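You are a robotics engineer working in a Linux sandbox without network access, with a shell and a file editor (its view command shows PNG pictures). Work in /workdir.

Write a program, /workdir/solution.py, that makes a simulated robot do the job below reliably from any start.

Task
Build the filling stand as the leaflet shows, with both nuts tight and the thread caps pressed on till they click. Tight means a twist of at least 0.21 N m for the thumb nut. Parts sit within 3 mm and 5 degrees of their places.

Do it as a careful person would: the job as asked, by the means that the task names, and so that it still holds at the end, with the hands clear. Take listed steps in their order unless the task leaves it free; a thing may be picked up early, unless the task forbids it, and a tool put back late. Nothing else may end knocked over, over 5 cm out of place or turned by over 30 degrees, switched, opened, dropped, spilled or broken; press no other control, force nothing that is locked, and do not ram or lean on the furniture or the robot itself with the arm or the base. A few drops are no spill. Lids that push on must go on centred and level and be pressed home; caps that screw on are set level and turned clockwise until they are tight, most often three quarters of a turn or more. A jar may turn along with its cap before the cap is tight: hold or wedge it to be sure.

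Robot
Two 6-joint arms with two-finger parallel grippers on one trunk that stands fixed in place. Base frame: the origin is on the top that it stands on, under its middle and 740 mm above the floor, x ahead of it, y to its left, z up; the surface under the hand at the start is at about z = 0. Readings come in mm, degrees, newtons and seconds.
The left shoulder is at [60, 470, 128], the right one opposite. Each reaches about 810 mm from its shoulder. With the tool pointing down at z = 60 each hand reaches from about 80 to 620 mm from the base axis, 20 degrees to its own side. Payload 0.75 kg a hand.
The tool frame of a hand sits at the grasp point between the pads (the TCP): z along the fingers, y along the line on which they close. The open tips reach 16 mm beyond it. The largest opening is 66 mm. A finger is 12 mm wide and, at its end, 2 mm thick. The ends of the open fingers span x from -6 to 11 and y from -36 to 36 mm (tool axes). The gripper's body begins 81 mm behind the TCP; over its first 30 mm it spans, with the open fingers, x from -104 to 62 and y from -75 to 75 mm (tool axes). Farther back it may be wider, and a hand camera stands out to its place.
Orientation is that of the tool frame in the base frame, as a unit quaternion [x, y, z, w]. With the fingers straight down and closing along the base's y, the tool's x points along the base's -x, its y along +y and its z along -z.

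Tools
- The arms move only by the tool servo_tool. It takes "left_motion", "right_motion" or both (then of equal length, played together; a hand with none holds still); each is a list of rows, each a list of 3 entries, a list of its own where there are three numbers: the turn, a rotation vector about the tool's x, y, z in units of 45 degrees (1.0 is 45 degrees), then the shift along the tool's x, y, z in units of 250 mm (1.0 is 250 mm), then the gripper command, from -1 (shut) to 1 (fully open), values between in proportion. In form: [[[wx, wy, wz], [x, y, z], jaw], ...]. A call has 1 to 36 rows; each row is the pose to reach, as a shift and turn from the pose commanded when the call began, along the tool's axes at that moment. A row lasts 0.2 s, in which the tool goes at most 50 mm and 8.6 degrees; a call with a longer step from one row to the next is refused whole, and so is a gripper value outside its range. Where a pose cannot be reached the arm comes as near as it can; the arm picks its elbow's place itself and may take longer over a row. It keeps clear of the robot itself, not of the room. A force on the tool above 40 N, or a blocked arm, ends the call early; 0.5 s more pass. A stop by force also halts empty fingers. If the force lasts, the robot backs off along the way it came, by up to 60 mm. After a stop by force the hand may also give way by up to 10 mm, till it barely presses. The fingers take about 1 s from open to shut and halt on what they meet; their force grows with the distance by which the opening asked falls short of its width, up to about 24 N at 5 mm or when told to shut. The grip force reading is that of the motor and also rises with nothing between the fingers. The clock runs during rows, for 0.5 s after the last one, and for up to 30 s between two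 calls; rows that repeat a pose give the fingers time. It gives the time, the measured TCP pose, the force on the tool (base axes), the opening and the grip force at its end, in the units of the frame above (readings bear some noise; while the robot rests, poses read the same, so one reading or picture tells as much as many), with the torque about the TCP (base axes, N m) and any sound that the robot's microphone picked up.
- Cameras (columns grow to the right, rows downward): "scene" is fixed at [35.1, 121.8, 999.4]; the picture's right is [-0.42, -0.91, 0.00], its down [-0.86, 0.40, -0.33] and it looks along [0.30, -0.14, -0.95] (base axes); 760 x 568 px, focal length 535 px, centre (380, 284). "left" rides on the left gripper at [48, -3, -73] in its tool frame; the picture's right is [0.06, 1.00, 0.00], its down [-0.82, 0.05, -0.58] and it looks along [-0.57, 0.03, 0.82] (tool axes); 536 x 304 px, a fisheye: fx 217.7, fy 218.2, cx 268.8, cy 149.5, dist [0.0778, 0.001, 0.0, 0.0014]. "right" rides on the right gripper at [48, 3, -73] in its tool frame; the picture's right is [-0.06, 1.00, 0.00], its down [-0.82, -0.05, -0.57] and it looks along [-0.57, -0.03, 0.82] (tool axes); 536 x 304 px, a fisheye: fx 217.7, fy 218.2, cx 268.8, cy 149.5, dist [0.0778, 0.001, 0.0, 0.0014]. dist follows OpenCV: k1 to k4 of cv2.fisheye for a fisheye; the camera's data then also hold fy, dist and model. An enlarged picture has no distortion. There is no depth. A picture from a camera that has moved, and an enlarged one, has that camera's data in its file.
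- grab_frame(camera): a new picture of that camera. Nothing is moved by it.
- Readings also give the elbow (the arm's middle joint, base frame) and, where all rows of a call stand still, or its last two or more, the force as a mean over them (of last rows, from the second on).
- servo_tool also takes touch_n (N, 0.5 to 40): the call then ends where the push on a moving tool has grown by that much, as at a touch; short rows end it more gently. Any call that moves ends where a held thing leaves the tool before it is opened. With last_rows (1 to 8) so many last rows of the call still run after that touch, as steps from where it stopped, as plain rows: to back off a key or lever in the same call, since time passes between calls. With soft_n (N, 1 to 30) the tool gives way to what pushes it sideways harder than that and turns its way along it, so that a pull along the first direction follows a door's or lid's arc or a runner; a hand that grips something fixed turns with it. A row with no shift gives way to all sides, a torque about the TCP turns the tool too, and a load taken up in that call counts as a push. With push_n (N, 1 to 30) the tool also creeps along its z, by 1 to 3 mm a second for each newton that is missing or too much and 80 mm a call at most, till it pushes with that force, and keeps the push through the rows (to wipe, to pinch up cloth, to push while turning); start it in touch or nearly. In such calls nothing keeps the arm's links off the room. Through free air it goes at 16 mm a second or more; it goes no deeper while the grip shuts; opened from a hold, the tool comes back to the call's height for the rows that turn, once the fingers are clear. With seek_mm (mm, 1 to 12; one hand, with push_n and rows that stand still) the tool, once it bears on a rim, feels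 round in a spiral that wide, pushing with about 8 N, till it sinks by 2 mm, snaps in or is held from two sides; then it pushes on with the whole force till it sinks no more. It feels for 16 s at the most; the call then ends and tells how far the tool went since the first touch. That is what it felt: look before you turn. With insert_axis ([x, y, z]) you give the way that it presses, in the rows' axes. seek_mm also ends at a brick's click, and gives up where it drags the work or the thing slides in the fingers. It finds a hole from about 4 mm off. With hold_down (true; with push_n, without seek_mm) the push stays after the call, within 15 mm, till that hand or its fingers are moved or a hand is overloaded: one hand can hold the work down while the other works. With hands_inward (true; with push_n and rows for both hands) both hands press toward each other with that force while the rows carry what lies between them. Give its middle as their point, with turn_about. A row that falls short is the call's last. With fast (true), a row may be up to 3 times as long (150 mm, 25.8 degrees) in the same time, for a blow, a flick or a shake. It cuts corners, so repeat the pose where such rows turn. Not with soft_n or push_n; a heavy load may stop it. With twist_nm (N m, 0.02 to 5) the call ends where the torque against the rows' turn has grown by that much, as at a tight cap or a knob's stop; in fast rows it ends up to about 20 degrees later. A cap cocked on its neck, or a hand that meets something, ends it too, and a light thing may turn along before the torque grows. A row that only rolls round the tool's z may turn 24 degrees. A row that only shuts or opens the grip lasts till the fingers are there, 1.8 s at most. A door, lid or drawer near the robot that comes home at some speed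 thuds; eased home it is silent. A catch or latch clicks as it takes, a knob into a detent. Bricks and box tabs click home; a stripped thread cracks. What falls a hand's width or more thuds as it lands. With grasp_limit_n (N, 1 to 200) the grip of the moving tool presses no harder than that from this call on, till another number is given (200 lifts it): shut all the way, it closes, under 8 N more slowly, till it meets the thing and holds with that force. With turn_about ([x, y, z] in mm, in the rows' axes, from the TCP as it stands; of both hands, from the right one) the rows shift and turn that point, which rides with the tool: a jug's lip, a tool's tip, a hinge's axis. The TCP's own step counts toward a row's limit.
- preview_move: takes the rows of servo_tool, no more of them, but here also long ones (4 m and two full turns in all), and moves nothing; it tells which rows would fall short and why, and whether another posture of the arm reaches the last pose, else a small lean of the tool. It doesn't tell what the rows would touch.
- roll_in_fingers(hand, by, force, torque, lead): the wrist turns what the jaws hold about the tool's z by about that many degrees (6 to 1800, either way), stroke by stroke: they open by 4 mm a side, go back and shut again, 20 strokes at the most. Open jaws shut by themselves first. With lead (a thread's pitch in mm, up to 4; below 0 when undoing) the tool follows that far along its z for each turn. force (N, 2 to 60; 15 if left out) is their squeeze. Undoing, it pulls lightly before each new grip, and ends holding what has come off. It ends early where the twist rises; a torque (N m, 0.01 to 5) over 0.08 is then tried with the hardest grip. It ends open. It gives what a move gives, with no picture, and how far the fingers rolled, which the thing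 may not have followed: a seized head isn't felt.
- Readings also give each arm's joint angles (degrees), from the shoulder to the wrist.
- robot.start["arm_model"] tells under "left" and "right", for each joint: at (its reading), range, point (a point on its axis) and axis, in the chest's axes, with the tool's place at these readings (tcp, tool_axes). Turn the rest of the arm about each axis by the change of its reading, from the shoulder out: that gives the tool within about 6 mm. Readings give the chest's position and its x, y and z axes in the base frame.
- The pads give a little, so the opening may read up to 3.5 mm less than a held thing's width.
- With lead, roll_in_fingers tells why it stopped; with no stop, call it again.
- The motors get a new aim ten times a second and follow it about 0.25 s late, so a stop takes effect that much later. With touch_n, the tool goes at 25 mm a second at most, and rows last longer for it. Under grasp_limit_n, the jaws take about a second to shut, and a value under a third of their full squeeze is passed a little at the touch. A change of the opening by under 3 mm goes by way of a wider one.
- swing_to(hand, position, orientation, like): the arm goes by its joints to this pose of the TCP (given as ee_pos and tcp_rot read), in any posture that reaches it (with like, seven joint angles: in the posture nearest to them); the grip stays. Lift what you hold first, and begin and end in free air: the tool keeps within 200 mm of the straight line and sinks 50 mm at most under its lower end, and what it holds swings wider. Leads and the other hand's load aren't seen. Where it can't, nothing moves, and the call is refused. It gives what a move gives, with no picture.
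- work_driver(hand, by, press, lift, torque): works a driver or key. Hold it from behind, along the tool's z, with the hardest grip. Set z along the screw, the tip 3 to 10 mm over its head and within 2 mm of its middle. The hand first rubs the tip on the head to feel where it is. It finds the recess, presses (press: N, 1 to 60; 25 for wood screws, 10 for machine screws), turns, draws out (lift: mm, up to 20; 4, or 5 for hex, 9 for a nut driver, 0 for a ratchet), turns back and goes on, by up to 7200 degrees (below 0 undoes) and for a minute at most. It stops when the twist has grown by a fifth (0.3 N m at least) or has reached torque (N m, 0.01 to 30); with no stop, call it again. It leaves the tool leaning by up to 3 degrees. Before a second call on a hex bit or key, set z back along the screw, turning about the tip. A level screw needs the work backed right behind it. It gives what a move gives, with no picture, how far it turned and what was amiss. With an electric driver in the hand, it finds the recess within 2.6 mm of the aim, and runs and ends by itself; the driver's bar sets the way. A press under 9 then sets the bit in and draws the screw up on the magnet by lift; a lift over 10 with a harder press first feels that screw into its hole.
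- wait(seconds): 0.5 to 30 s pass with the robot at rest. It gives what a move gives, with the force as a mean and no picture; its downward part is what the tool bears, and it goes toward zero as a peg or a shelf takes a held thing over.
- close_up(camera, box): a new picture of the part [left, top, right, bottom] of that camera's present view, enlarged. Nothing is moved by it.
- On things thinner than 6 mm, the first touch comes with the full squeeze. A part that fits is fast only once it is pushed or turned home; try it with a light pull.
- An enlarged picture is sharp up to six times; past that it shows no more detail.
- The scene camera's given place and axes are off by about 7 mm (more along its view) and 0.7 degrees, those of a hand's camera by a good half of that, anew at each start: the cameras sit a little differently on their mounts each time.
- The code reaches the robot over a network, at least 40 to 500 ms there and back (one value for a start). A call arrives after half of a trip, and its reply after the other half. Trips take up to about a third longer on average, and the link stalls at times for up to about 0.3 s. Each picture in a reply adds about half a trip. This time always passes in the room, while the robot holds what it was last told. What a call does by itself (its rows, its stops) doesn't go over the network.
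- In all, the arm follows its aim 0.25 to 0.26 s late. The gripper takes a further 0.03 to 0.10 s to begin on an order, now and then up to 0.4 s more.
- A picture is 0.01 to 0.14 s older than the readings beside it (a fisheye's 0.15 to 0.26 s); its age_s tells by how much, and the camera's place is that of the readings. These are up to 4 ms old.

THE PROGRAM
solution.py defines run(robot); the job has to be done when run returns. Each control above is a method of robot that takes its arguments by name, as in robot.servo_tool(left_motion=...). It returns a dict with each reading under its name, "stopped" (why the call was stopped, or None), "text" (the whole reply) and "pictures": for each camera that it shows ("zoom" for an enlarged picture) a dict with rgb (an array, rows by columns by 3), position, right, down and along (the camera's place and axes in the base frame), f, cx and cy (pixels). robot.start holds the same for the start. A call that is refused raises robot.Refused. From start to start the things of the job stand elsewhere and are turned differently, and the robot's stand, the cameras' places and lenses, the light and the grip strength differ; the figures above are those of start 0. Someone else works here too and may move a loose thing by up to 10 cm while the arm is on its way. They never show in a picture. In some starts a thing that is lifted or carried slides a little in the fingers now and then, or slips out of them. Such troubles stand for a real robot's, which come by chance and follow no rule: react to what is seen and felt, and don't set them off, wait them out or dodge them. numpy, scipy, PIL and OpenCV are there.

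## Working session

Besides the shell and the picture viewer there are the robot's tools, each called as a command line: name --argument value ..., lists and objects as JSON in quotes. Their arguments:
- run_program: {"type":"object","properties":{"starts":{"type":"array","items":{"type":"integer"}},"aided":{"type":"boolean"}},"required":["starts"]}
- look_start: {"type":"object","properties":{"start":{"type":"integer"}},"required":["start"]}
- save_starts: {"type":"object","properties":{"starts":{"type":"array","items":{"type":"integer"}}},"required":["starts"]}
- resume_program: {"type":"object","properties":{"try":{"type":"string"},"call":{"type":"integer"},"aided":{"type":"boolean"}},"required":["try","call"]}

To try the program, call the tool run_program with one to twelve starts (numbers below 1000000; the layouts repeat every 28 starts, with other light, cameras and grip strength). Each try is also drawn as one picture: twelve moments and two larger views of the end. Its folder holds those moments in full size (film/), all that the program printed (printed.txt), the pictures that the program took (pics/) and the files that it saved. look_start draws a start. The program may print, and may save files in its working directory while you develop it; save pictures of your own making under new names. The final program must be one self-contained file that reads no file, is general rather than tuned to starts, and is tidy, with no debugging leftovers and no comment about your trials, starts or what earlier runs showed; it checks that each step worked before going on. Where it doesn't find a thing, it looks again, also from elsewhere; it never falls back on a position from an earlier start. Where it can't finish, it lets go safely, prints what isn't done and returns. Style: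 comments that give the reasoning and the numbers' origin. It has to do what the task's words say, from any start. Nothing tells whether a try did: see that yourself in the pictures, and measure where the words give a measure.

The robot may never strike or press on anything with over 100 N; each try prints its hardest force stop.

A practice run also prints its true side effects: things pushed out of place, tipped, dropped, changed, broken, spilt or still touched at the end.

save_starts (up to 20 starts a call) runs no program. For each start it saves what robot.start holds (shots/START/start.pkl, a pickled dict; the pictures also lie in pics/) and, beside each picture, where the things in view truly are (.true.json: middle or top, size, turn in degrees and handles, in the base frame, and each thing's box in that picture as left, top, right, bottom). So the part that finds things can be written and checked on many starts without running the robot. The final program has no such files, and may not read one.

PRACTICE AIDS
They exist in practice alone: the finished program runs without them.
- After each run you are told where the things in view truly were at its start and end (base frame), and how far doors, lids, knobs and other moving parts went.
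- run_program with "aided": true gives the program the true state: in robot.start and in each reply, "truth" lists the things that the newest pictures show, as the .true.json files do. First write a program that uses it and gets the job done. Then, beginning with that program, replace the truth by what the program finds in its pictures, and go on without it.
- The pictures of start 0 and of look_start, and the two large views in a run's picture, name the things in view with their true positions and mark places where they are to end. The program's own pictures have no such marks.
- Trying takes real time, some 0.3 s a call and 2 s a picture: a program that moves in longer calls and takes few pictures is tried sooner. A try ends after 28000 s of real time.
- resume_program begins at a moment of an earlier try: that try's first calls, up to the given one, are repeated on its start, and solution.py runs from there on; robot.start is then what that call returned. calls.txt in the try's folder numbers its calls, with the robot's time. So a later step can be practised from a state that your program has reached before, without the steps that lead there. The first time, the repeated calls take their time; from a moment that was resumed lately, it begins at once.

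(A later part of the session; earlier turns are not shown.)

```bash
cd /workdir; cat src/b_arm.py
```

```text
# ---------------------------------------------------------------------------------------- arms

# Link lengths and joint ranges, from robot.start["arm_model"]. The ranges are cut by a few
# degrees, and the elbow's so that it never straightens (at 11 degrees), where it can't steer.
UPPER_ARM, FOREARM, HAND = np.array([59.55, 0, 300]), 300.0, 199.7
LOWEST = np.array([-170, -95, 22, -170, -100, -170]) * DEG
HIGHEST = np.array([170, 66, 172, 170, 122, 170]) * DEG
WIDEST = 66.0
# How far each joint trails its aim (degrees, measured): by friction against the way it moves, by
# more friction per 400 mm of the hand's lever, and by sag per such lever. Arm.learn refines them.
TRAIL = np.array([[0.17, 0, 0], [0.25, 0.75, 1.15], [0.35, 0.2, 0.45], [0.2, 0, 1.3], [0.24, 0, 1.3], [0.22, 0, 0]]) * DEG
# A joint at rest sticks. A pulse of one row moves it by 2/3 of what it has beyond so many times its friction.
BREAKAWAY, PULSE_GAIN = np.array([1.8, 1.45, 1.5, 1.65, 1.75, 1.6]), 0.67


class Arm:
    """One arm, in joint angles as they are read; World knows how these differ from the truth."""

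    def __init__(self, robot, side):
        self.robot, self.side = robot, side
        self.out = 1 if side == "left" else -1
        self.shoulder = np.array([60.0, 470 * self.out, 128])
        self.load, self.held = None, 0.0            # the part in the fingers, and its width there
        self.trail, self.trail_doubt = TRAIL.copy(), np.tile(np.diag([0.05, 0.07, 0.1]) ** 2 * DEG ** 2, (6, 1, 1))
        self.breakaway = np.c_[BREAKAWAY, BREAKAWAY]
        self.read(robot.start)
        self.opening, self.aim, self.hold = self.width, None, None

    def chain(self, q):
        """Elbow, wrist, the forearm's axes and the tool's pose."""
        swivel = turn(2, q[..., 0])
        elbow = self.shoulder + swivel @ turn(1, q[..., 1]) @ UPPER_ARM
        fore = swivel @ turn(1, q[..., 1] + q[..., 2])
        wrist = elbow + FOREARM * fore[..., 2]
        R = fore @ turn(2, q[..., 3]) @ turn(1, q[..., 4]) @ turn(2, q[..., 5])
        return elbow, wrist, fore, pose(wrist + HAND * R[..., 2], R)

    def tool(self, q):
        return self.chain(q)[3]

    def jacobian(self, q, point=np.zeros(3)):
        """Per joint (rows), how a point of the tool shifts and how the tool turns."""
        elbow, wrist, fore, T = self.chain(q)
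        pitch = (fore @ turn(2, q[..., 3]))[..., 1]
        axes = np.stack([Z + 0 * elbow, fore[..., 1], fore[..., 1], fore[..., 2], pitch, T[..., :3, 2]], -2)
        pivots = np.stack([self.shoulder + 0 * elbow] * 2 + [elbow] + [wrist] * 3, -2)
        return np.concatenate([np.cross(axes, carry(T, point[None]) - pivots), axes], -1)

    def lever(self, q):
        """The lever of the hand's weight (100 mm behind the TCP) at each joint, in 400 mm."""
        return self.jacobian(q, -100 * Z)[..., 2] / 400

    def solve(self, T):
        """Joint angles for tool poses, with the elbow up and the wrist bent down; NaN out of reach."""
        d = T[..., :3, 3] - HAND * T[..., :3, 2] - self.shoulder
        out, up = np.hypot(d[..., 0], d[..., 1]), d[..., 2]
        upper, crank = norm(UPPER_ARM), np.arctan2(UPPER_ARM[0], UPPER_ARM[2])
        cosine = (out ** 2 + up ** 2 - upper ** 2 - FOREARM ** 2) / (2 * upper * FOREARM)
        fold = np.arccos(np.where(abs(cosine) < 1, cosine, np.nan))
        rise = np.arctan2(out, up) - np.arctan2(FOREARM * np.sin(fold), upper + FOREARM * cosine)
        swivel = np.arctan2(d[..., 1], d[..., 0])
        M = turn(1, -rise - fold) @ turn(2, -swivel) @ T[..., :3, :3]
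        return np.stack([swivel, rise - crank, fold + crank, np.arctan2(M[..., 1, 2], M[..., 0, 2]),
                         np.arccos(np.clip(M[..., 2, 2], -1, 1)), np.arctan2(M[..., 2, 1], -M[..., 2, 0])], -1)

    def read(self, reply):
        """Takes in a reply. Angles come rounded to 0.1 degree, nearly a millimetre at the
        tool, so they are blended with the TCP's pose, which comes to 0.1 mm."""
        get = lambda name: np.array(reply[f"{self.side}_{name}"], float)
        q = np.delete(get("joint angles"), 2) * DEG
        q[[0, 3, 5]] *= -self.out
        T, J = self.tool(q), self.jacobian(q)
        spin = Rotation.from_quat(get("tcp_rot")) * Rotation.from_matrix(T[:3, :3].T)
        miss = np.r_[get("ee_pos") - T[:3, 3], spin.as_rotvec()]
        weighted = J / np.repeat([0.08, 0.08 * DEG], 3) ** 2
        self.q = q + np.linalg.solve(weighted @ J.T + np.eye(6) / (0.05 * DEG) ** 2, weighted @ miss)
        self.width = float(get("gripper_width"))
        self.twist = -get("wrist_torque") @ T[:3, 2]        # N m, against a clockwise turn
        self.heard = reply.get("heard")

    def resting_aim(self, q):
        """The aim under which the joints stay at q with no urge to either side."""
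        return q + self.trail[:, 2] * self.lever(q)

    def friction(self, q):
        return self.trail[:, 0] + self.trail[:, 1] * abs(self.lever(q))

    def regain_aim(self):
        """Rows count from the last aim, which no reading tells and which a stop or a push
        changes. A swing to where the tool already is makes it known again."""
        self.aim = self.resting_aim(self.q)
        T, like = self.tool(self.aim), self.aim / DEG
        like[[0, 3, 5]] *= -self.out
        with contextlib.suppress(self.robot.Refused):
            self.read(self.robot.swing_to(hand=self.side, position=T[:3, 3].tolist(), like=np.insert(like, 2, 0).tolist(),
                                          orientation=Rotation.from_matrix(T[:3, :3]).as_quat().tolist()))

    def send(self, aims, **options):
        """Plays a list of joint aims, one a row; returns why it was stopped, or None."""
        if not np.isfinite(aims).all():
            return "out of reach"
        for first in range(0, len(aims), 36):
            part = np.array(aims[first:first + 36])
            steps = to_twist(inv(self.tool(self.aim)) @ self.tool(part))
            jaw = float(np.clip(2 * self.opening / WIDEST - 1, -1, 1))
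            rows = [[(s[3:] / (45 * DEG)).tolist(), (s[:3] / 250).tolist(), jaw] for s in steps]
            try:
                reply = self.robot.servo_tool(**{self.side + "_motion": rows}, **options)
            except self.robot.Refused as refusal:
                self.regain_aim()
                return f"refused: {refusal}"
            self.aim = part[-1]
            self.read(reply)
            if reply["stopped"] or "push_n" in options:
                self.regain_aim()
                self.heard = reply.get("heard") or self.heard
                return reply["stopped"]
        return None

    def follow(self, path, step=36.0):
        """Moves through joint waypoints at so many mm a row (a degree counts as 6 mm, which
        keeps a row under its 8.6 degrees). Each joint's aim leads by what the joint will trail."""
        path = np.vstack([self.q, path])
        fine = np.vstack([np.linspace(a, b, 12, endpoint=False) for a, b in zip(path, path[1:])] + [path[-1]])
        T = self.tool(fine)
        moves = to_twist(inv(T[:-1]) @ T[1:])
        lengths = np.maximum(norm(moves[:, :3], axis=1), 6 / DEG * np.maximum(
            norm(moves[:, 3:], axis=1), abs(np.diff(fine, axis=0)).max(1)))
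        way = np.r_[0, np.cumsum(lengths + 1e-9)]
        pace = np.ones(int(np.ceil(way[-1] / step)) + 2)
        pace[[0, -1]] = 0.35                     # easing in and out spares the grip a jerk
        marks = np.cumsum(pace) / pace.sum() * way[-1]
        q = np.stack([np.interp(marks, way, joint) for joint in fine.T], -1)
        heading = np.clip(np.gradient(np.vstack([self.q, q]), axis=0)[1:] * len(q) / (0.3 * DEG), -1, 1)
        aims = self.resting_aim(q) + self.friction(q) * heading
        rows = []
        for a, b in zip([self.aim, *aims], aims):        # where a lead changes sides, a row may get too long
            shift, spin = norm(to_twist(inv(self.tool(a)) @ self.tool(b)).reshape(2, 3), axis=1)
            rows += list(np.linspace(a, b, 2 + int(max(shift / 47, spin / (8.2 * DEG))))[1:])
        stopped = self.send([*rows, aims[-1], self.resting_aim(q[-1])])
        if not stopped:
            self.learn(aims[-1], heading[-1], abs(path[-1] - path[-2]) > 1.5 * DEG)
        return stopped

    def roll(self, to, step, leaning=0.0, **options):
        """Turns the last joint alone, while the shoulder leans down with a share of its friction."""
        first = np.r_[self.resting_aim(self.q)[:3], self.aim[3:5], self.q[5]]
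        first[1] += leaning * self.friction(self.q)[1]
        return self.send(np.linspace(first, np.r_[first[:5], to], 2 + int(abs(to - first[5]) / step)), **options)

    def aim_big_joints_at_rest(self):
        """A big joint that a move has left at the verge of slipping would be shaken loose by the next pulse."""
        self.hold = np.r_[self.resting_aim(self.q)[:3], self.aim[3:]]

    def nudge(self, change, free=True):
        """Small joint steps, by a pulse. What it takes to break loose differs with the joint,
        the way and the load, so in free air that is corrected by how far the joint went."""
        if free:
            self.aim_big_joints_at_rest()
        before, way = self.q, np.sign(change) * (abs(change) > 0.03 * DEG)
        index, friction = (np.arange(6), np.int_(way > 0)), self.friction(before)
        pulse = self.resting_aim(before) + way * self.breakaway[index] * friction + change / PULSE_GAIN
        stopped = self.send(np.where(way, [pulse, self.resting_aim(before + change)], self.hold))
        if free:
            short = way * (before + change - self.q) / friction + 0.2 * abs(way) * (way * (self.q - before) < 0.04 * DEG)
            self.breakaway[index] = np.clip(self.breakaway[index] + 0.6 * short, 0.6 * BREAKAWAY, 1.6 * BREAKAWAY)
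        return stopped

    def grip(self, opening, **options):
        self.opening = opening
        return self.send([self.aim], **options)

    def learn(self, aim, heading, moved):
        """Recursive least squares on how far each joint that moved has stayed behind."""
        for j, (way, lever) in enumerate(zip(heading, self.lever(self.q))):
            terms, P = np.array([way, way * abs(lever), lever]), self.trail_doubt[j]
            surprise = aim[j] - self.q[j] - terms @ self.trail[j]
            if moved[j] and abs(surprise) < 1.0 * DEG:
                gain = P @ terms / (terms @ P @ terms + (0.25 * DEG) ** 2)
                self.trail[j] += gain * surprise
                P -= np.outer(gain, terms @ P)
```

```bash
cd /workdir; cat src/h_hands.py
```

```text
# -------------------------------------------------------------------------------------- skills

SEEN = 0.3                          # the share of its edges that a part shows where it truly is
# How far a part may have slid in the fingers, been pushed on the table, or missed its seat.
SLID, PUSHED, MISSED = spread(3, 4, 6, 3), spread(4, 0, 0, 2), spread(4, 6, 7, 2)
SNUG = spread(0.5, 0.2, 0.1, 0.15)  # the play in a seat
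PITCH, RUN_DOWN = 1.25, 7.7         # of a nut's thread; a nut slides freely down to this height
TIGHT = 0.37                        # N m: the 0.21 asked, 0.07 of friction in the reading, and a margin


class Hands:
    """Looking, taking a part, fitting it and making it fast, with checks at every turn."""

    def __init__(self, robot):
        self.robot = robot
        self.arms = [Arm(robot, "right"), Arm(robot, "left")]
        self.world = World(self.arms, robot.start)
        self.whole = View(robot.start["pictures"]["scene"])

    # Looking.

    def snap(self, arm, box):
        camera = arm.side if arm else "scene"
        return self.world.view(self.robot.close_up(camera=camera, box=[int(v) for v in box])["pictures"]["zoom"], arm)

    def look(self, arm, part):
        """A picture from the hand, some 75 degrees wide, centred on the part's row."""
        camera = self.world.tool(arm) @ self.world.mounts[arm]
        x, y, z = carry(inv(camera) @ self.world.where(part), part.shape.heart[None])[0]
        lens = self.robot.start["pictures"][arm.side]
        row = np.clip(lens["cy"] + lens["f"] * np.arctan2(y, z), 20, 284)
        return self.snap(arm, [118, row - 20, 418, row + 20])

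    def overlook(self, points, margin):
        """A picture from the scene camera, enlarged to these points and so many pixels round them."""
        uv, size = self.whole.project(points), self.whole.size
        return self.snap(None, [*np.clip(uv.min(0) - margin, 0, size - 40), *np.clip(uv.max(0) + margin, 40, size)])

    def inspect(self, arm, part, doubt, from_above=False):
        """Fits a part to new pictures, and with it the stand if it is on it or about to be.
        Tells whether the part showed; a stand that doesn't show where it was is a Trouble."""
        world = self.world
        stand = world.stand() if part.holder else []
        parts = [part] + [p for p in stand if p is not part and not p.shape.clear]
        suspects = {part: doubt, **{base: PUSHED for base in stand[:1]}}
        refit = lambda view: world.refit(view, parts, suspects, SEEN * (np.arange(len(parts)) == 0))
        shares = refit(self.look(arm, part))
        if from_above or not shares[0] >= SEEN:
            shares = np.fmax(shares, refit(self.overlook(carry(world.where(part), part.shape.skin), 25)))
        if np.isfinite(shares[1:]).any() and np.nanmax(shares[1:]) < SEEN:
            stand[0].sure = False
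            raise Trouble("the stand is not where it was")
        return shares[0] >= SEEN

    # Moving.

    def expect(self, arm, stopped):
        """After a move: a held part must still fill the fingers, and nothing must have stopped the arm."""
        part = arm.load
        if part and arm.width < arm.held - 4:
            arm.load = part.holder = part.T = None
            raise Trouble(f"the {part.kind} has slipped out of the fingers")
        if stopped:
            raise Trouble(f"the {arm.side} arm was stopped: {stopped}")

    def move(self, arm, path, step=36.0):
        if not np.isfinite(path).all():
            raise Trouble(f"that is out of the {arm.side} arm's reach")
        self.expect(arm, arm.follow(path, step))

    def drive(self, arm, T):
        goal = self.world.posture(arm, T)
        self.move(arm, route(self.world, arm, goal) if np.isfinite(goal).all() else goal)

    def park(self, arm):
        """Ahead of its own foot, the arm is out of the other one's way and of the scene camera's."""
        T = pose([230, 530 * arm.out, 330], pointing_down(10 * DEG * arm.out))
        if norm((self.world.tool(arm) - T)[:3, 3]) > 30:
            self.drive(arm, T)

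    def travel(self, arm, T):
        for other in self.arms:
            if other is not arm:
                self.park(other)
        self.drive(arm, T)

    def slide(self, arm, T, step=12.0):
        """Moves the tool in a straight line."""
        here = self.world.tool(arm)
        twist = to_twist(inv(here) @ T)
        shares = np.linspace(0, 1, 2 + int(norm(twist[:3]) / 20))[1:]
        self.move(arm, self.world.posture(arm, here @ from_twist(np.outer(shares, twist))), step)

    def lift(self, arm, height, step=16.0):
        self.move(arm, climb(arm, arm.q)[1:1 + int(np.ceil(height / 20))], step=step)

    def settle(self, arm, point, target, within, heights, heading=None):
        """Brings a point of the tool over a target: within so many mm, between two heights.
        Shoulder and elbow stick and then jump by millimetres, so the wrist does the fine work.
        If the heights leave a gap, the point will sink on the arc that the shoulder alone gives.
        `heading` is a direction on the tool and the one it is to have; it counts at 100 mm."""
        for tries in range(16):
            T, J = self.world.tool(arm), arm.jacobian(self.world.true_joints(arm, arm.q), point)
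            miss, change = target - carry(T, point[None])[0], np.zeros(6)
            rise = 0.0 if heights[0] < -miss[2] < heights[1] else miss[2] + np.mean(heights)
            miss -= J[1, :3] / J[1, 2] * (miss[2] if heights[0] > 0 else rise)
            miss[2] = np.cross(T[:3, :3] @ heading[0], heading[1])[2] if heading else 0
            if not rise and norm(miss * [1, 1, 100]) < within * (1 + tries / 10):
                return
            # A straight wrist can't steer both ways; then the swivel, and at last the elbow, helps.
            pair = next((p for p in ([3, 4], [0, 4]) if norm(J[p, :2], -2) > 90), [0, 2])
            joints = pair + [5] * bool(heading)
            change[1] = rise / J[1, 2]
            change[joints] = np.linalg.lstsq(J[joints][:, [0, 1, 5][:len(joints)]].T, miss[:len(joints)], rcond=None)[0]
            self.expect(arm, arm.nudge(change.clip(-1.5 * DEG, 1.5 * DEG)))

    def sink(self, arm, point, height, pushes=4):
        """Lowers a point of the tool to a height by the shoulder alone. Where it lands on something,
        each further push is about 2 N harder, from some 4 N on. Gives what is left of the way."""
        left = lambda: carry(self.world.tool(arm), point[None])[0, 2] - height
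        idle, lever = 0, -arm.jacobian(arm.q, point)[1, 2]
        arm.aim_big_joints_at_rest()
        while left() > 0 and idle < pushes and not (arm.load and arm.load.fast):
            before, shoulder = left(), arm.q[1]
            self.expect(arm, arm.nudge(np.eye(6)[1] * (min(before, 2) + idle + 0.5) / lever, free=False))
            idle = idle + 1 if min(before - left(), (arm.q[1] - shoulder) * lever) < 0.3 else 0
            if arm.load and arm.load.kind == "cap" and arm.heard and ("snap" in arm.heard or "click" in arm.heard):
                arm.load.fast = True
        return left()

    # Handling.

    def pick(self, plan):
        world, arm, part, handling = self.world, plan.arm, plan.part, HANDLING[plan.part.kind]
        grip, width = handling.grips[plan.grip], handling.widths[plan.grip]
        grasp = lambda: world.where(part) @ handling.spins[plan.pick_spin] @ grip
        arm.opening = open_for(width)
        self.travel(arm, raised(grasp(), HOVER))
        world.unsettle(part, spread(1, 0, 0))
        if not self.inspect(arm, part, PUSHED):
            part.sure = False
            raise Trouble(f"the {part.kind} is not where it was")
        self.slide(arm, raised(grasp(), 1.5))
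        self.settle(arm, PAD, carry(grasp(), PAD[None])[0], 1.0, (-2, 2))
        held = inv(world.tool(arm)) @ grasp() @ inv(grip)
        self.expect(arm, arm.grip(0, grasp_limit_n=handling.squeeze))
        # The pads give by up to 3.5 mm.
        if not -4.5 < arm.width - width < 2:
            met, part.sure = arm.width, False
            arm.grip(open_for(width))
            raise Trouble(f"the fingers met {met:.0f} mm instead of the {part.kind}")
        # The fingers centre it between them; along them it stays where it was.
        pads = carry(grip, PAD[None])
        held[1, 3] -= carry(held, pads)[0, 1]
        height = max(HOVER, handling.clear + 14) if part.holder else HOVER
        world.put(part, held, np.array([1, 0.4, 0.8, 0.7 * DEG, 1.5 * DEG, 0.7 * DEG * bool(part.shape.boxes)]), arm, pads[0])
        arm.load, arm.held, part.seated = part, arm.width, False
        self.lift(arm, height)

    def place(self, plan):
        """Fits the held part into its seat and lets go; it is let go only when it is down."""
        world, arm, part, seat, handling = self.world, plan.arm, plan.part, plan.seat, HANDLING[plan.part.kind]
        clear, entry = (handling.clear, handling.entry) if seat.holder else (10, 0)
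        seated = lambda: seat_pose(world, seat) @ handling.spins[plan.place_spin]
        over = lambda height: seated() @ pose(height * Z) @ inv(world.on_holder(part))
        self.travel(arm, over(clear + 14))
        for attempt in range(4):
            if seat.holder and seat.holder.kind == "funnel":
                world.unsettle(seat.holder, spread(0.7, 0, 0.4))            # it has play in the rail
            if not self.inspect(arm, part, SLID, from_above=attempt > 0 or bool(part.shape.boxes)):
                raise Trouble(f"the {part.kind} doesn't show in the fingers")
            nose, floor = world.on_holder(part)[:3, 3], seated()[2, 3]
            heading = (world.on_holder(part)[:3, 0], seated()[:3, 0]) if part.shape.boxes else None
            self.slide(arm, over(entry + 6))
            self.settle(arm, nose, carry(seated(), entry * Z[None])[0], 0.4, (2, 7), heading)
            self.sink(arm, nose, floor + max(entry - (7 if part.kind == "nut" else 4), 0.5))
            entered = lambda: world.where(part)[2, 3] < floor + max(entry - 2.8, 2)
            if not entered() and attempt > 1 and seat.holder and seat.holder.kind != "funnel":
                arm.send([arm.aim] * 2, push_n=4, seek_mm=4, insert_axis=(-world.tool(arm)[2, :3]).tolist())
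                self.expect(arm, None)
            if entered() and part.kind == "nut":
                # It slides down by its own weight; pushed on, it would tip in the fingertips and jam.
                return self.release(plan)
            if entered():
                if world.where(part)[2, 3] > floor + 8:
                    self.slide(arm, over(3.0), step=8.0)
                # A cap is pushed on until it snaps, which takes about 10 N.
                left = self.sink(arm, nose, floor - 2, 8) - 2 if part.kind == "cap" else self.sink(arm, nose, floor + 0.3)
                # If it is well in and stops short, it has slid in the fingers or binds, and drops home when let go.
                if part.fast or left < (2.5 if part.kind == "cap" else max(2.5, min(entry / 2, 12))):
                    return self.release(plan)
            self.slide(arm, over(clear + 14))
            world.unsettle(part, SLID / 4)
            world.unsettle(world.stand()[0], PUSHED / 4)
        raise Trouble(f"the {part.kind} does not go in")

    def release(self, plan):
        """Opens the fingers, draws back, and looks whether the part sits as the task asks."""
        world, arm, part, seat = self.world, plan.arm, plan.part, plan.seat
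        arm.load, above = None, (inv(seat_pose(world, seat)) @ world.where(part))[2, 3]
        doubt = spread(0.7, 0.5, 0.6, 0.3 * bool(part.shape.boxes)) if seat.holder else STANDING
        world.put(part, seat.T, doubt, seat.holder)
        part.sure = False
        self.expect(arm, arm.grip(open_for(HANDLING[part.kind].widths[plan.grip])))
        self.lift(arm, HOVER)
        part.sure = self.inspect(arm, part, MISSED, from_above=bool(part.shape.boxes))
        if not part.sure and above > 5:
            world.put(part, raised(seat.T, above), doubt, seat.holder)
            part.sure = self.inspect(arm, part, MISSED)
        off = inv(seat.T) @ world.on_holder(part)
        if part.kind == "nut":                   # anywhere on its stud will do, as turning takes it down
            part.seated = bool(seat.holder) and norm(off[:2, 3]) < 3
        else:
            part.seated = bool(seat.holder) and norm(off[:3, 3]) < 3 and between(off[:3, 2], Z) < 4 * DEG
            if part.seated and part.kind != "funnel":    # the seat holds it more exactly than the picture tells
                world.put(part, seat.T, SNUG, seat.holder)

    def tighten(self, nut, home):
        """Runs a nut down to its seat at height `home` under a light grip, until the twist rises."""
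        world = self.world
        arm, lean, first, last = plan_strokes(world, nut)
        start = lambda: over_nut(world, arm, nut, lean, [first])[0]
        middle = lambda: carry(world.where(nut), NUT_GRIP * Z[None])[0]
        arm.opening = open_for(28)
        # At full stretch the hand can rise only on the shoulder's arc.
        self.travel(arm, world.tool(arm, start() - 2.5 * DEG * np.eye(6)[1]))
        for _ in range(int(1.5 * RUN_DOWN / PITCH * 360 * DEG / (last - first)) + 5):
            world.unsettle(nut, spread(0, 1.5, 0))
            if not self.inspect(arm, nut, MISSED):
                nut.sure = False
                raise Trouble("the nut is not on its stud")
            height = world.on_holder(nut)[2, 3] - home
            window = (-2.5 - np.clip(height - 1, 0, 3), 2.5)
            if norm(carry(world.tool(arm), PAD[None] * Z)[0] - middle()) > 10:
                self.move(arm, [start()], 12.0)
            self.settle(arm, PAD * Z, middle(), 0.7, window)
            self.expect(arm, arm.grip(0, grasp_limit_n=12))
            # Until the thread has caught, the hand presses down; then it just follows more easily.
            if arm.width > 22 and arm.roll(last, 8 * DEG, 1.2 if height > RUN_DOWN - 1 else 0.5, twist_nm=0.08):
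                nut.fast = arm.width > 22 and height < 3.5 and self.wrench(arm)
            LOG('   stroke from %.1f to %.0f twist %.2f w %.1f lean %.0f' % (height, arm.q[5] / DEG, arm.twist, arm.width, lean / DEG), carry(inv(world.where(nut)) @ world.tool(arm), PAD[None] * Z)[0].round(1))
            arm.opening = open_for(28)
            self.expect(arm, arm.roll(arm.q[5], DEG))
            if nut.fast:
                world.put(nut, pose(nut.T[:3, 3] * [1, 1, 0] + home * Z), SNUG, nut.holder)
                return self.lift(arm, HOVER)
            self.settle(arm, PAD * Z, middle(), 2.5, (window[0], 6))
            self.expect(arm, arm.roll(first, 20 * DEG))
        raise Trouble("the nut does not get tight")

    def wrench(self, arm):
        """With a firm grip, turns on by small steps until the nut bears the twist. That grows by
        0.02 N m a degree; if it doesn't, the nut isn't down yet."""
        arm.grip(0, grasp_limit_n=200)
        twists = []
        while len(twists) < 18 and arm.q[5] < HIGHEST[5] - 2 * DEG and not arm.send([arm.aim + np.eye(6)[5] * 2 * DEG] * 2):
            twists.append(arm.twist)
            LOG('   wrench %.2f aim-q %.2f q %.1f' % (arm.twist, (arm.aim[5] - arm.q[5]) / DEG, arm.q[5] / DEG))
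            if len(twists) > 1 and np.mean(twists[-2:]) > TIGHT:
                return True
            if len(twists) > 5 and np.mean(twists[-3:]) < TIGHT / 3:
                return False
        # A weak grip may slip a little below that mark.
        return len(twists) > 5 and np.mean(twists[-5:]) > TIGHT - 0.06
```

```bash
cd /workdir; cat src/i_job.py src/g_plan.py
```

```text
# ----------------------------------------------------------------------------------------- job

FLAT = ("base", "tray", "rail")
# Where the hands look from: x, y, z of the TCP, then heading, lean and roll. Each spot of the
# table shows from three sides or more, and the fingers pass over the finished stand.
LOOKOUTS = {
    "right": [(230, -300, 330, 35, 10, 0), (340, -230, 320, 125, 0, 0), (290, -110, 310, 70, 25, 0),
              (300, -220, 360, 20, 5, -20), (340, -270, 320, -50, 0, 0), (400, -400, 320, 10, 10, 0),
              (210, -400, 320, -60, 0, 0), (200, -240, 310, 165, 0, 0)],
    "left": [(340, 220, 320, -20, 5, 0), (420, 230, 320, 0, 15, 0), (290, 110, 310, -70, 20, 0),
             (230, 140, 350, -25, 10, -15), (210, 210, 320, -150, 0, 0)]}
MOVED = spread(45, 0, 0, 9)         # by someone else
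NUT_HOME = SHOULDER + 50 + 8        # on the post's shoulder stand the spacer and the rail


class Job:
    """Finds the things and goes through the leaflet's steps."""

    def __init__(self, robot):
        self.robot, self.hands = robot, Hands(robot)
        self.world, self.arms = self.hands.world, self.hands.arms
        self.base, self.tray, self.rail, self.leaflet = map(self.world.add, (*FLAT, "leaflet"))
        for kind, (count, *_) in LOOSE.items():
            for _ in range(count):
                self.world.add(kind)
        self.hues, self.surveys, self.plan = None, 0, None

    def all(self, kind):
        return [part for part in self.world.parts if part.kind == kind]

    def pictures(self):
        """The table from the scene camera, whole and in six tiles, and from the free hands.
        Every survey looks from somewhat other places than the one before."""
        hands = self.hands
        for arm in self.arms:
            hands.park(arm)
        scene = [self.world.view(self.robot.grab_frame(camera="scene")["pictures"]["scene"])]
        for x, y in itertools.product((190, 510), (-410, -115, 180)):
            scene.append(hands.overlook(np.array(list(itertools.product((x - 150, x + 150), (y - 140, y + 140), (0, 60)))), 0))
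        close, aside = [], np.sin(2.0 * self.surveys)
        for arm in self.arms:
            for x, y, z, heading, lean, roll in () if arm.load else LOOKOUTS[arm.side]:
                with contextlib.suppress(Trouble):
                    arm.opening = WIDEST
                    hands.travel(arm, pose([x - 30 * abs(aside), y, z], pointing_down((heading + 20 * aside) * DEG, lean * DEG, roll * DEG)))
                    close.append(hands.snap(arm, [110, 0, 426, 130]))
        self.surveys += 1
        return scene, close

    def recheck(self, views, parts):
        """Loses the parts that no longer show where they were; gives those that had been seated."""
        seated = []
        for part in parts:
            if part.T is not None and not isinstance(part.holder, Arm) and not (part.holder and part.sure):
                T, holder, part.T = self.world.on_holder(part), part.holder, None
                doubt = MISSED / 2 if holder else FALLEN if T[2, 2] < 0.9 else STANDING + spread(0, 0, 0, 1) * bool(part.shape.boxes)
                if not try_pose(self.world, views, part, T, doubt, holder) and part.seated:
                    seated.append((part, T, holder))
            part.sure = True
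        return seated

    def calibrate(self, scene, close):
        """Base, tray and rail have long sharp edges. Fitting them in all pictures tells the errors
        of the cameras and arms. Pictures that show most go first, and misfits get further turns."""
        world = self.world
        flat = [part for part in world.placed() if part.kind in FLAT and not isinstance(part.holder, Arm)]
        views = pending = scene + sorted(close, key=lambda view: -sum(map(len, world.edges(view, flat, world.x))))
        for _ in range(3):
            pending = [view for view in pending if (world.fit(view, flat, 0.4) < 0.4).any()]
        if self.surveys == 1:
            world.P *= 4            # the first fits were made about a poor guess, so they count for less
            for view in views:
                world.fit(view, flat, 0.4)

    def survey(self):
        """Looks at the whole table: checks what is known, and searches for what isn't."""
        world, (scene, close) = self.world, self.pictures()
        views = scene[1:] + close
        flat = [self.base, self.tray, self.rail]
        were = {part: world.where(part)[:2, 3] for part in flat if part in world.placed()}
        built = self.tray.holder is self.base
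        for doubt in (MOVED / 3, MOVED) * built:
            world.refit(scene[0], [part for part in world.stand() if not part.shape.clear], {self.base: doubt}, 0)
        seated = self.recheck(scene, flat[built:])
        self.base.sure = True
        for part in flat:
            if part.T is None:
                # A thing that was seen before has been moved by 100 mm at the most.
                region = were[part][:, None] + [-130, 130] if part in were else ((180, 620), (-320, 100))
                T = find_flat(world, scene[:1], part.kind, region, 24 if self.surveys == 1 else 90)
                if T is not None:
                    world.put(part, T, spread(10, 0.5 if part is self.rail else 0.1, 0.05, 2))
                    part.seated = False
        if self.base.T is None:
            raise Trouble("the base is not to be seen")
        self.calibrate(scene, close)
        if self.leaflet.T is None:
            T = find_flat(world, scene[:1] + close[:3], "leaflet", self.base.T[:2, 3:] + [[180, 330], [-140, 140]], 24)
            if T is not None:
                world.put(self.leaflet, T, spread(3, 1, 1, 1))
                world.fit(scene[0], [self.leaflet])
        seated += self.recheck(views, [part for part in world.parts if part.kind in LOOSE])
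        for kind in LOOSE:
            find_loose(world, views, kind)
        # A part that was felt to be down in its seat, and is nowhere else, is merely hidden there.
        for part, T, holder in seated:
            part.seated = part.T is None
            if part.seated:
                world.put(part, T, MISSED / 4, holder)
        if self.hues is None and self.leaflet.T is not None:
            self.hues = colours_on_leaflet(world, views, self.leaflet)
        world.clutter = Clutter(world, views)

    def by_colour(self, kind):
        """Funnels or lids in the order of the leaflet's colours, from left to right."""
        parts = sorted(self.all(kind), key=lambda part: part.hue)
        return [parts[rank] for rank in np.argsort(np.argsort(self.hues))]

    def seats(self, kind):
        """Where the parts of a step go. The heights are those at which the parts come to rest."""
        at = lambda x, z: pose([x, 0, z])
        if kind in ("funnel", "lid"):
            holders = [self.rail] * 3 if kind == "funnel" else self.by_colour("funnel")
            places = [at(x, -23) for x in POCKETS] if kind == "funnel" else [at(0, 71.5)] * 3
            return [Seat(holder, T, [part]) for holder, T, part in zip(holders, places, self.by_colour(kind))]
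        places = {"tray": [(self.base, at(0, PLATE))], "bottle": [(self.tray, at(x, 4)) for x in POCKETS],
                  "spacer": [(self.base, at(x, SHOULDER)) for x in POSTS], "rail": [(self.base, at(0, SHOULDER + 50))],
                  "nut": [(self.base, at(x, NUT_HOME + RUN_DOWN)) for x in POSTS],
                  "cap": [(self.base, at(x, STUD_TOP - 10)) for x in POSTS],
                  "strainer": [(funnel, at(0, 58)) for funnel in self.all("funnel")]}[kind]
        return [Seat(holder, T, self.all(kind)) for holder, T in places]

    def advance(self, kind):
        """Does the next thing that this step needs; tells whether the step is complete."""
        world, hands = self.world, self.hands
        needed = [self.base, self.leaflet] + self.all(kind)
        if not all(part.sure for part in world.parts) or any(part.T is None for part in needed) or (kind == "funnel" and not self.hues):
            self.survey()
            return False
        if self.plan and self.plan.arm.load:
            # What would not go in gets one more go, then is set down to be taken anew.
            plan, self.plan = self.plan, self.set_down(self.plan)
            hands.place(plan)
            return False
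        for nut in self.all("nut"):
            if nut.seated and not nut.fast:
                hands.tighten(nut, NUT_HOME)
                return False
        done = lambda part, seat: part in seat.takers and part.seated and (part.fast or kind != "cap")
        seats = [seat for seat in self.seats(kind) if not done(occupant(world, seat), seat)]
        if seats:
            self.plan = choose(world, seats)
            hands.pick(self.plan)
            hands.place(self.plan)
        return not seats

    def set_down(self, plan):
        """The plan with the nearest free spot of the table for a seat."""
        for spot in free_spots(self.world, plan.part, self.world.where(plan.part)[None, :3, 3], 12):
            costs = Grasps(self.world, plan.arm, plan.part, spot.T, None, False).costs[plan.grip]
            if costs.min() < 2 * RELAY and not plan.part.shape.boxes:
                return plan._replace(seat=spot, place_spin=costs.argmin())
        return plan

    def draw_back(self):
        """After a trouble, any hand that is low goes straight up."""
        for arm in self.arms:
            with contextlib.suppress(Trouble):
                if not arm.load and arm.opening < 1:
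                    arm.grip(min(arm.width + 14, WIDEST))
                if self.world.tool(arm)[2, 3] < 290:
                    self.hands.lift(arm, min(310 - self.world.tool(arm)[2, 3], 60 if self.surveys else 200))

    def step(self, kind):
        """Works at a step until it is complete. If the same trouble comes twice running, the model
        may be wrong, so the table is surveyed again; after four times it is given up."""
        troubles = []
        for _ in range(24):
            try:
                if self.advance(kind):
                    return True
            except Trouble as trouble:
                print(f"{kind}: {trouble}")
                troubles.append(str(trouble))
                self.draw_back()
                if troubles[-4:] == troubles[-1:] * 4:
                    break
                self.base.sure &= troubles[-2:] != troubles[-1:] * 2
        return False

    def build(self):
        steps = ["tray", "bottle", "spacer", "rail", "nut", "cap", "funnel", "strainer", "lid"]
        for arm in self.arms:
            arm.regain_aim()
        self.draw_back()
        while steps and self.step(steps[0]):
            steps.pop(0)
        for arm in self.arms:
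            with contextlib.suppress(Trouble):
                self.hands.park(arm)
        print("Not done: " + ", ".join(steps) if steps else "The filling stand is built.")


def run(robot):
    Job(robot).build()


# ------------------------------------------------------------------------------------ planning

PAD = np.array([3.0, 0, 11])        # the middle of a fingertip's pad, in tool axes
HOVER = 45.0                        # above a grasp: the fingers clear the part, the camera sees it
HIT = 1000.0                        # the cost of a posture that touches something
# The mast in the middle and the arms' feet.
FIXTURES = [Solid(np.vstack([circle(r, 0), circle(r, z)]) + y * Y)
            for y, r, z in ((0, 24, 700), (0, 55, 70), (470, 110, 30), (-470, 110, 30), (470, 70, 170), (-470, 70, 170))]


class Handling:
    """How a kind of part is held and fitted. A grip is the height of the fingertips on the part,
    its width there, and the tool's leans about the line on which the fingers close (degrees).
    `clear` and `entry` are the heights over its seat at which it is free, and meets the rim."""

    def __init__(self, grips, clear, entry, step=15, squeeze=200):
        self.clear, self.entry, self.squeeze = clear, entry, squeeze
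        tips, self.widths, leans = np.array([(z, w, lean * DEG) for z, w, leans in grips for lean in leans]).T
        middles = np.outer(tips + 6.5 * abs(np.sin(leans)) + 5 * np.cos(leans), Z)
        self.grips = pose(middles, pointing_down(0.0, leans)) @ pose(-PAD)
        self.spins = pose(R=turn(2, np.arange(0, 360, step) * DEG))


# Thin walls crack at about 30 N, so bottles and funnels get half of that. A bottle is looked at
# well above its pocket, as the pocket's rim behind it would be taken for its bottom.
HANDLING = {
    "tray": Handling([(5, 59, range(-20, 21, 5))], 24, 22, step=180),
    "rail": Handling([(-3, 40, range(-20, 21, 5))], 38, 38, step=180),
    "bottle": Handling([(139, 26, range(-20, 51, 10)), (92, 49, range(60, 101, 10))], 55, 18, squeeze=15),
    "spacer": Handling([(32, 18, range(-30, 61, 10))], 88, 88),
    "nut": Handling([(6, 28, range(-30, 41, 10))], 22, 22),
    "cap": Handling([(3, 16, range(-30, 41, 10))], 10, 10),
    "funnel": Handling([(60, 56, range(-20, 91, 10))], 31, 10, squeeze=15),
    "strainer": Handling([(8, 11.4, range(-20, 31, 10))], 20, 20),
    "lid": Handling([(13, 14.4, range(-20, 51, 10))], 6.5, 6.5),
}
Seat = collections.namedtuple("Seat", "holder T takers")
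Plan = collections.namedtuple("Plan", "cost urgency part arm grip pick_spin seat place_spin")


class Room:
    """What an arm has to keep away from; `alone` if the other arm will be parked by then."""

    def __init__(self, world, arm, but=(), alone=True):
        self.world, self.arm = world, arm
        solids = world.solids([p for p in world.placed() if p not in but and p.holder is not arm])
        solids += [(pose(), solid) for solid in FIXTURES]
        solids += [solid for other in world.arms if other is not arm and not alone for solid in world.arm_solids(other)]
        self.solids = [(inv(T), solid, carry(T, solid.points).min(0), carry(T, solid.points).max(0)) for T, solid in solids]

    def cost(self, q, width, wanted, load=None):
        """Per posture, a cost that grows as gaps fall under the wanted one. `load` are the
        points of a held part, in tool axes."""
        world, arm = self.world, self.arm
        points, radii = arm_balls(arm, world.true_joints(arm, q), width)
        points = carry(world.foot(arm), points)
        if load is not None:
            points, radii = np.hstack([points, carry(world.tool(arm, q), load)]), np.r_[radii, np.zeros(len(load))]
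        flat, sizes = points.reshape(-1, 3), np.tile(radii, len(q))
        gaps, columns, reach = flat[:, 2] - sizes, flat.T.copy(), sizes + wanted
        for back, solid, low, high in self.solids:
            near = np.flatnonzero((columns[1] > low[1] - reach) & (columns[1] < high[1] + reach) & (columns[2] < high[2] + reach))
            near = near[(columns[0, near] > low[0] - reach[near]) & (columns[0, near] < high[0] + reach[near])]
            if len(near):
                gaps[near] = np.minimum(gaps[near], solid.distance(carry(back, flat[near])) - sizes[near])
        lack, clutter = ((1 - g.reshape(len(q), -1) / wanted).clip(0, 1.5) ** 2 for g in (gaps, world.from_clutter(flat) - sizes))
        return 3 * lack.max(1) + 0.3 * lack.sum(1) + 0.15 * clutter.sum(1) + HIT * (gaps.reshape(len(q), -1).min(1) < 0)


def open_for(width):
    return min(width + 14, WIDEST)


def awkwardness(q):
    """The wrist aims finely only while it is well bent, and a stretched elbow steers badly."""
    cost = (np.maximum(45 - q[..., 4] / DEG, 0) / 15) ** 2 + (np.maximum(36 - q[..., 2] / DEG, 0) / 10) ** 2
    cost += (np.maximum(abs(q[..., 3]) / DEG - 30, 0) / 50) ** 2 + (q[..., 5] / (170 * DEG)) ** 2
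    return np.nan_to_num(cost + 3.0 * (np.minimum(q - LOWEST, HIGHEST - q) < 4 * DEG).any(-1))


def climb(arm, q):
    """Postures from q on, each 20 mm higher, as straight up as the arm's reach allows."""
    postures, weights = [q], np.repeat([1, 250.0], 3)
    start = arm.tool(q)
    for height in np.arange(20.0, max(460 - start[2, 3], 70), 20):
        for _ in range(2):
            T, J = arm.tool(q), arm.jacobian(q) * weights
            miss = np.r_[start[:3, 3] + height * Z - T[:3, 3], to_twist(start @ inv(T))[3:]] * weights
            J[2] *= q[2] > LOWEST[2] + 4 * DEG
            q = np.clip(q + np.linalg.solve(J @ J.T + 200 * np.eye(6), J @ miss), LOWEST, HIGHEST)
        postures.append(q)
    return np.array(postures)


class Grasps:
    """For each grip and spin, what speaks against an arm taking or leaving a part so at pose T.
    Lean and posture count double where the part has to be fitted."""

    def __init__(self, world, arm, part, T, holder, fitting):
        self.handling = handling = HANDLING[part.kind]
        # A funnel's solid is filled, but the fingers do fit into it.
        self.room = Room(world, arm, [part] + [holder] * (part.kind == "strainer"))
        top = max(HOVER, handling.clear + 14) if holder else HOVER
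        tools, lifts = T @ handling.spins @ handling.grips[:, None], np.linspace(0, top, 2 + int(top / 40))
        self.q = q = world.posture(arm, raised(tools[:, :, None], lifts))
        able = (abs(np.diff(q, axis=2)) < 35 * DEG).all((2, 3))
        costs = np.full(able.shape, np.inf)
        for width in np.unique(handling.widths):
            some = able & (handling.widths == width)[:, None]
            if some.any():
                costs[some] = self.room.cost(q[some].reshape(-1, 6), open_for(width), 10.0).reshape(-1, len(lifts)).max(1)
        costs += (awkwardness(q).max(2) + (between(-tools[..., :3, 2], Z) / (25 * DEG)) ** 2) * (1.0 if fitting else 0.5)
        costs += (tools[..., 2, 1] / 0.2) ** 2             # the fingers should close on the level
        self.costs, self.climbed = np.where(costs < HIT, costs, np.inf), set()

    def try_way_out(self, grip, spin):
        """Adds the cost of the way up from there, which takes too long to work out for all.
        Tells whether that was new."""
        if (grip, spin) in self.climbed:
            return False
        self.climbed.add((grip, spin))
        cost = self.room.cost(climb(self.room.arm, self.q[grip, spin, -1]), open_for(self.handling.widths[grip]), 15.0).max()
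        self.costs[grip, spin] += cost if cost < HIT else np.inf
        return True


def seat_pose(world, seat):
    return world.where(seat.holder) @ seat.T if seat.holder else seat.T


def takings(world, part):
    return [Grasps(world, arm, part, world.where(part), part.holder, False) for arm in world.arms]


def leavings(world, part, seat):
    return [Grasps(world, arm, part, seat_pose(world, seat), seat.holder, seat.holder is not None) for arm in world.arms]


def join(part, picks, seat, places):
    """The best plan from the grasps at both ends. The grip is kept, while a part may spin freely.
    Hard seats are urgent, as room gets short; a part that is hard to take may get easier."""
    while True:
        totals = np.array([pick.costs.min(1) + place.costs.min(1) for pick, place in zip(picks, places)])
        side, grip = np.unravel_index(totals.argmin(), totals.shape)
        pick, place = picks[side], places[side]
        spins, cost = (pick.costs[grip].argmin(), place.costs[grip].argmin()), totals.min()
        if np.isinf(cost) or not (pick.try_way_out(grip, spins[0]) | place.try_way_out(grip, spins[1])):
            urgency = 2 * place.costs[grip].min() - cost if cost < RELAY else HIT
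            return Plan(cost, urgency, part, pick.room.arm, grip, spins[0], seat, spins[1])


RELAY = 10.0            # from this cost on, a stop on the way is looked for


def free_spots(world, part, near, count):
    """Seats on bare table with room for the hand, those that are nearest to all given points first."""
    spots = grid((100, 481, 20), (-440, 301, 20), (20, 21, 1))
    solids = world.solids([p for p in world.placed() if p is not part]) + [(pose(), solid) for solid in FIXTURES]
    room = np.min([solid.distance(carry(inv(T), spots)) for T, solid in solids] + [world.from_clutter(spots)], 0) - part.shape.widest[2]
    merit = (room > 25) * (2000 - norm(spots[:, None] - near, axis=2).max(1) + 2 * np.minimum(room, 70))
    return [Seat(None, pose(spots[i] * [1, 1, 0]), [part]) for i in peaks(spots, merit, 55, count)]


def relay(world, direct, others):
    """The direct plan, or the first leg by way of a stop where the other arm or another grip
    takes over. A funnel stands badly on its spout, so it rather stops in another one's hole."""
    part, plans = direct.part, [direct]
    picks, places = takings(world, part), leavings(world, part, direct.seat)
    spots = free_spots(world, part, np.array([arm.shoulder for arm in world.arms]), 8)
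    for stop in spots + others * (part.kind == "funnel"):
        there = leavings(world, part, stop)
        first, second = join(part, picks, stop, there), join(part, there, direct.seat, places)
        toll = 20 if part.kind == "funnel" and stop.holder is None else 3
        plans.append(first._replace(cost=first.cost + second.cost + toll))
    return min(plans, key=lambda plan: plan.cost)


def occupant(world, seat):
    there = [p for p in world.placed() if p.kind == seat.takers[0].kind and p.holder is seat.holder]
    return next((p for p in there if norm((p.T - seat.T)[:2, 3]) < 10), None)


def choose(world, seats):
    """Shares out the parts that are left among the open seats, and plans the most urgent move."""
    parts = [p for p in world.placed() if any(p in seat.takers for seat in seats) and not (p.seated and len(seats[0].takers) > 1)]
    picks = {part: takings(world, part) for part in parts}
    plans = {(part, i): join(part, picks[part], seat, leavings(world, part, seat))
             for part in parts for i, seat in enumerate(seats) if part in seat.takers}
    shares = [[plans[pair] for pair in zip(order, itertools.count()) if pair in plans] for order in itertools.permutations(parts)]
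    share = min(shares, key=lambda share: sum(min(plan.cost, 3 * RELAY) - HIT for plan in share))
    for plan in sorted(share, key=lambda plan: -plan.urgency):
        if occupant(world, plan.seat) in (None, plan.part):
            if plan.cost > RELAY and not plan.part.shape.boxes:
                plan = relay(world, plan, [s for s in seats if s is not plan.seat and not occupant(world, s)])
            if np.isfinite(plan.cost):
                return plan
    raise Trouble(f"no hand finds a way to bring a {parts[0].kind} to its place")


NUT_GRIP = 13.5                     # the pads' middle on a nut; lower down the fingertips would meet the rail


def over_nut(world, arm, nut, lean, rolls):
    """Postures round a nut that differ in the wrist's roll alone."""
    middle = carry(world.where(nut), NUT_GRIP * Z[None])[0]
    outward = np.arctan2(*(middle - arm.shoulder)[1::-1])
    q = world.posture(arm, pose(middle, pointing_down(outward, lean)) @ pose(-PAD * Z))
    return np.c_[np.tile(q[:5], (len(rolls), 1)), rolls]


def plan_strokes(world, nut):
    """The arm, its lean and the first and last roll of a long clockwise stroke. The tool leans
    only as far as the reach demands, since the pads then have to slide up and down on the nut."""
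    rolls, options = np.arange(-160, 131, 10) * DEG, []
    for arm, lean in itertools.product(world.arms, np.arange(16) * DEG):
        q = over_nut(world, arm, nut, lean, rolls)
        if np.isfinite(q).all() and q[0, 2] > LOWEST[2] + 4 * DEG:
            runs, count = ndimage.label(Room(world, arm, [nut]).cost(q, open_for(28), 4.0) < 2)
            for stroke in (rolls[runs == run + 1] for run in range(count)):
                cost = lean / (2 * DEG) + 90 / len(stroke) + max(32 - q[0, 2] / DEG, 0) / 8
                options += [(cost, arm, lean, stroke[0], stroke[-1])] * (len(stroke) > 5)
    if not options:
        raise Trouble("no hand has room to turn the nut")
    return min(options, key=lambda option: option[0])[1:]


def route(world, arm, goal):
    """Joint waypoints to the goal: up, across and down, no higher than it takes to keep 25 mm off."""
    room, load = Room(world, arm, alone=False), arm.load and carry(world.on_holder(arm.load), arm.load.shape.skin)
    cost = lambda q: room.cost(q, max(arm.width, arm.opening), 25.0, load)
    up, down = climb(arm, arm.q), climb(arm, goal)
    up_costs, down_costs = (np.cumsum(np.r_[0, cost(q)[1:] + 0.1]) for q in (up, down))
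    best, best_cost = None, HIT
    for i, j in sorted(itertools.product(range(0, len(up), 2), range(0, len(down), 2)), key=lambda ij: up_costs[ij[0]] + down_costs[ij[1]]):
        if up_costs[i] + down_costs[j] >= best_cost:
            break
        # A joint that swings the whole arm moves the hand by up to 10 mm a degree.
        count = 2 + int((abs(up[i] - down[j]) / DEG * [10, 8, 6, 3, 3, 2]).max() / 18)
        total = up_costs[i] + down_costs[j] + cost(np.linspace(up[i], down[j], count)[1:]).sum()
        if total < best_cost:
            best, best_cost = np.vstack([up[1:i + 1], down[j::-1]]), total
    if best is None:
        raise Trouble(f"the {arm.side} arm finds no free way")
    return best
```

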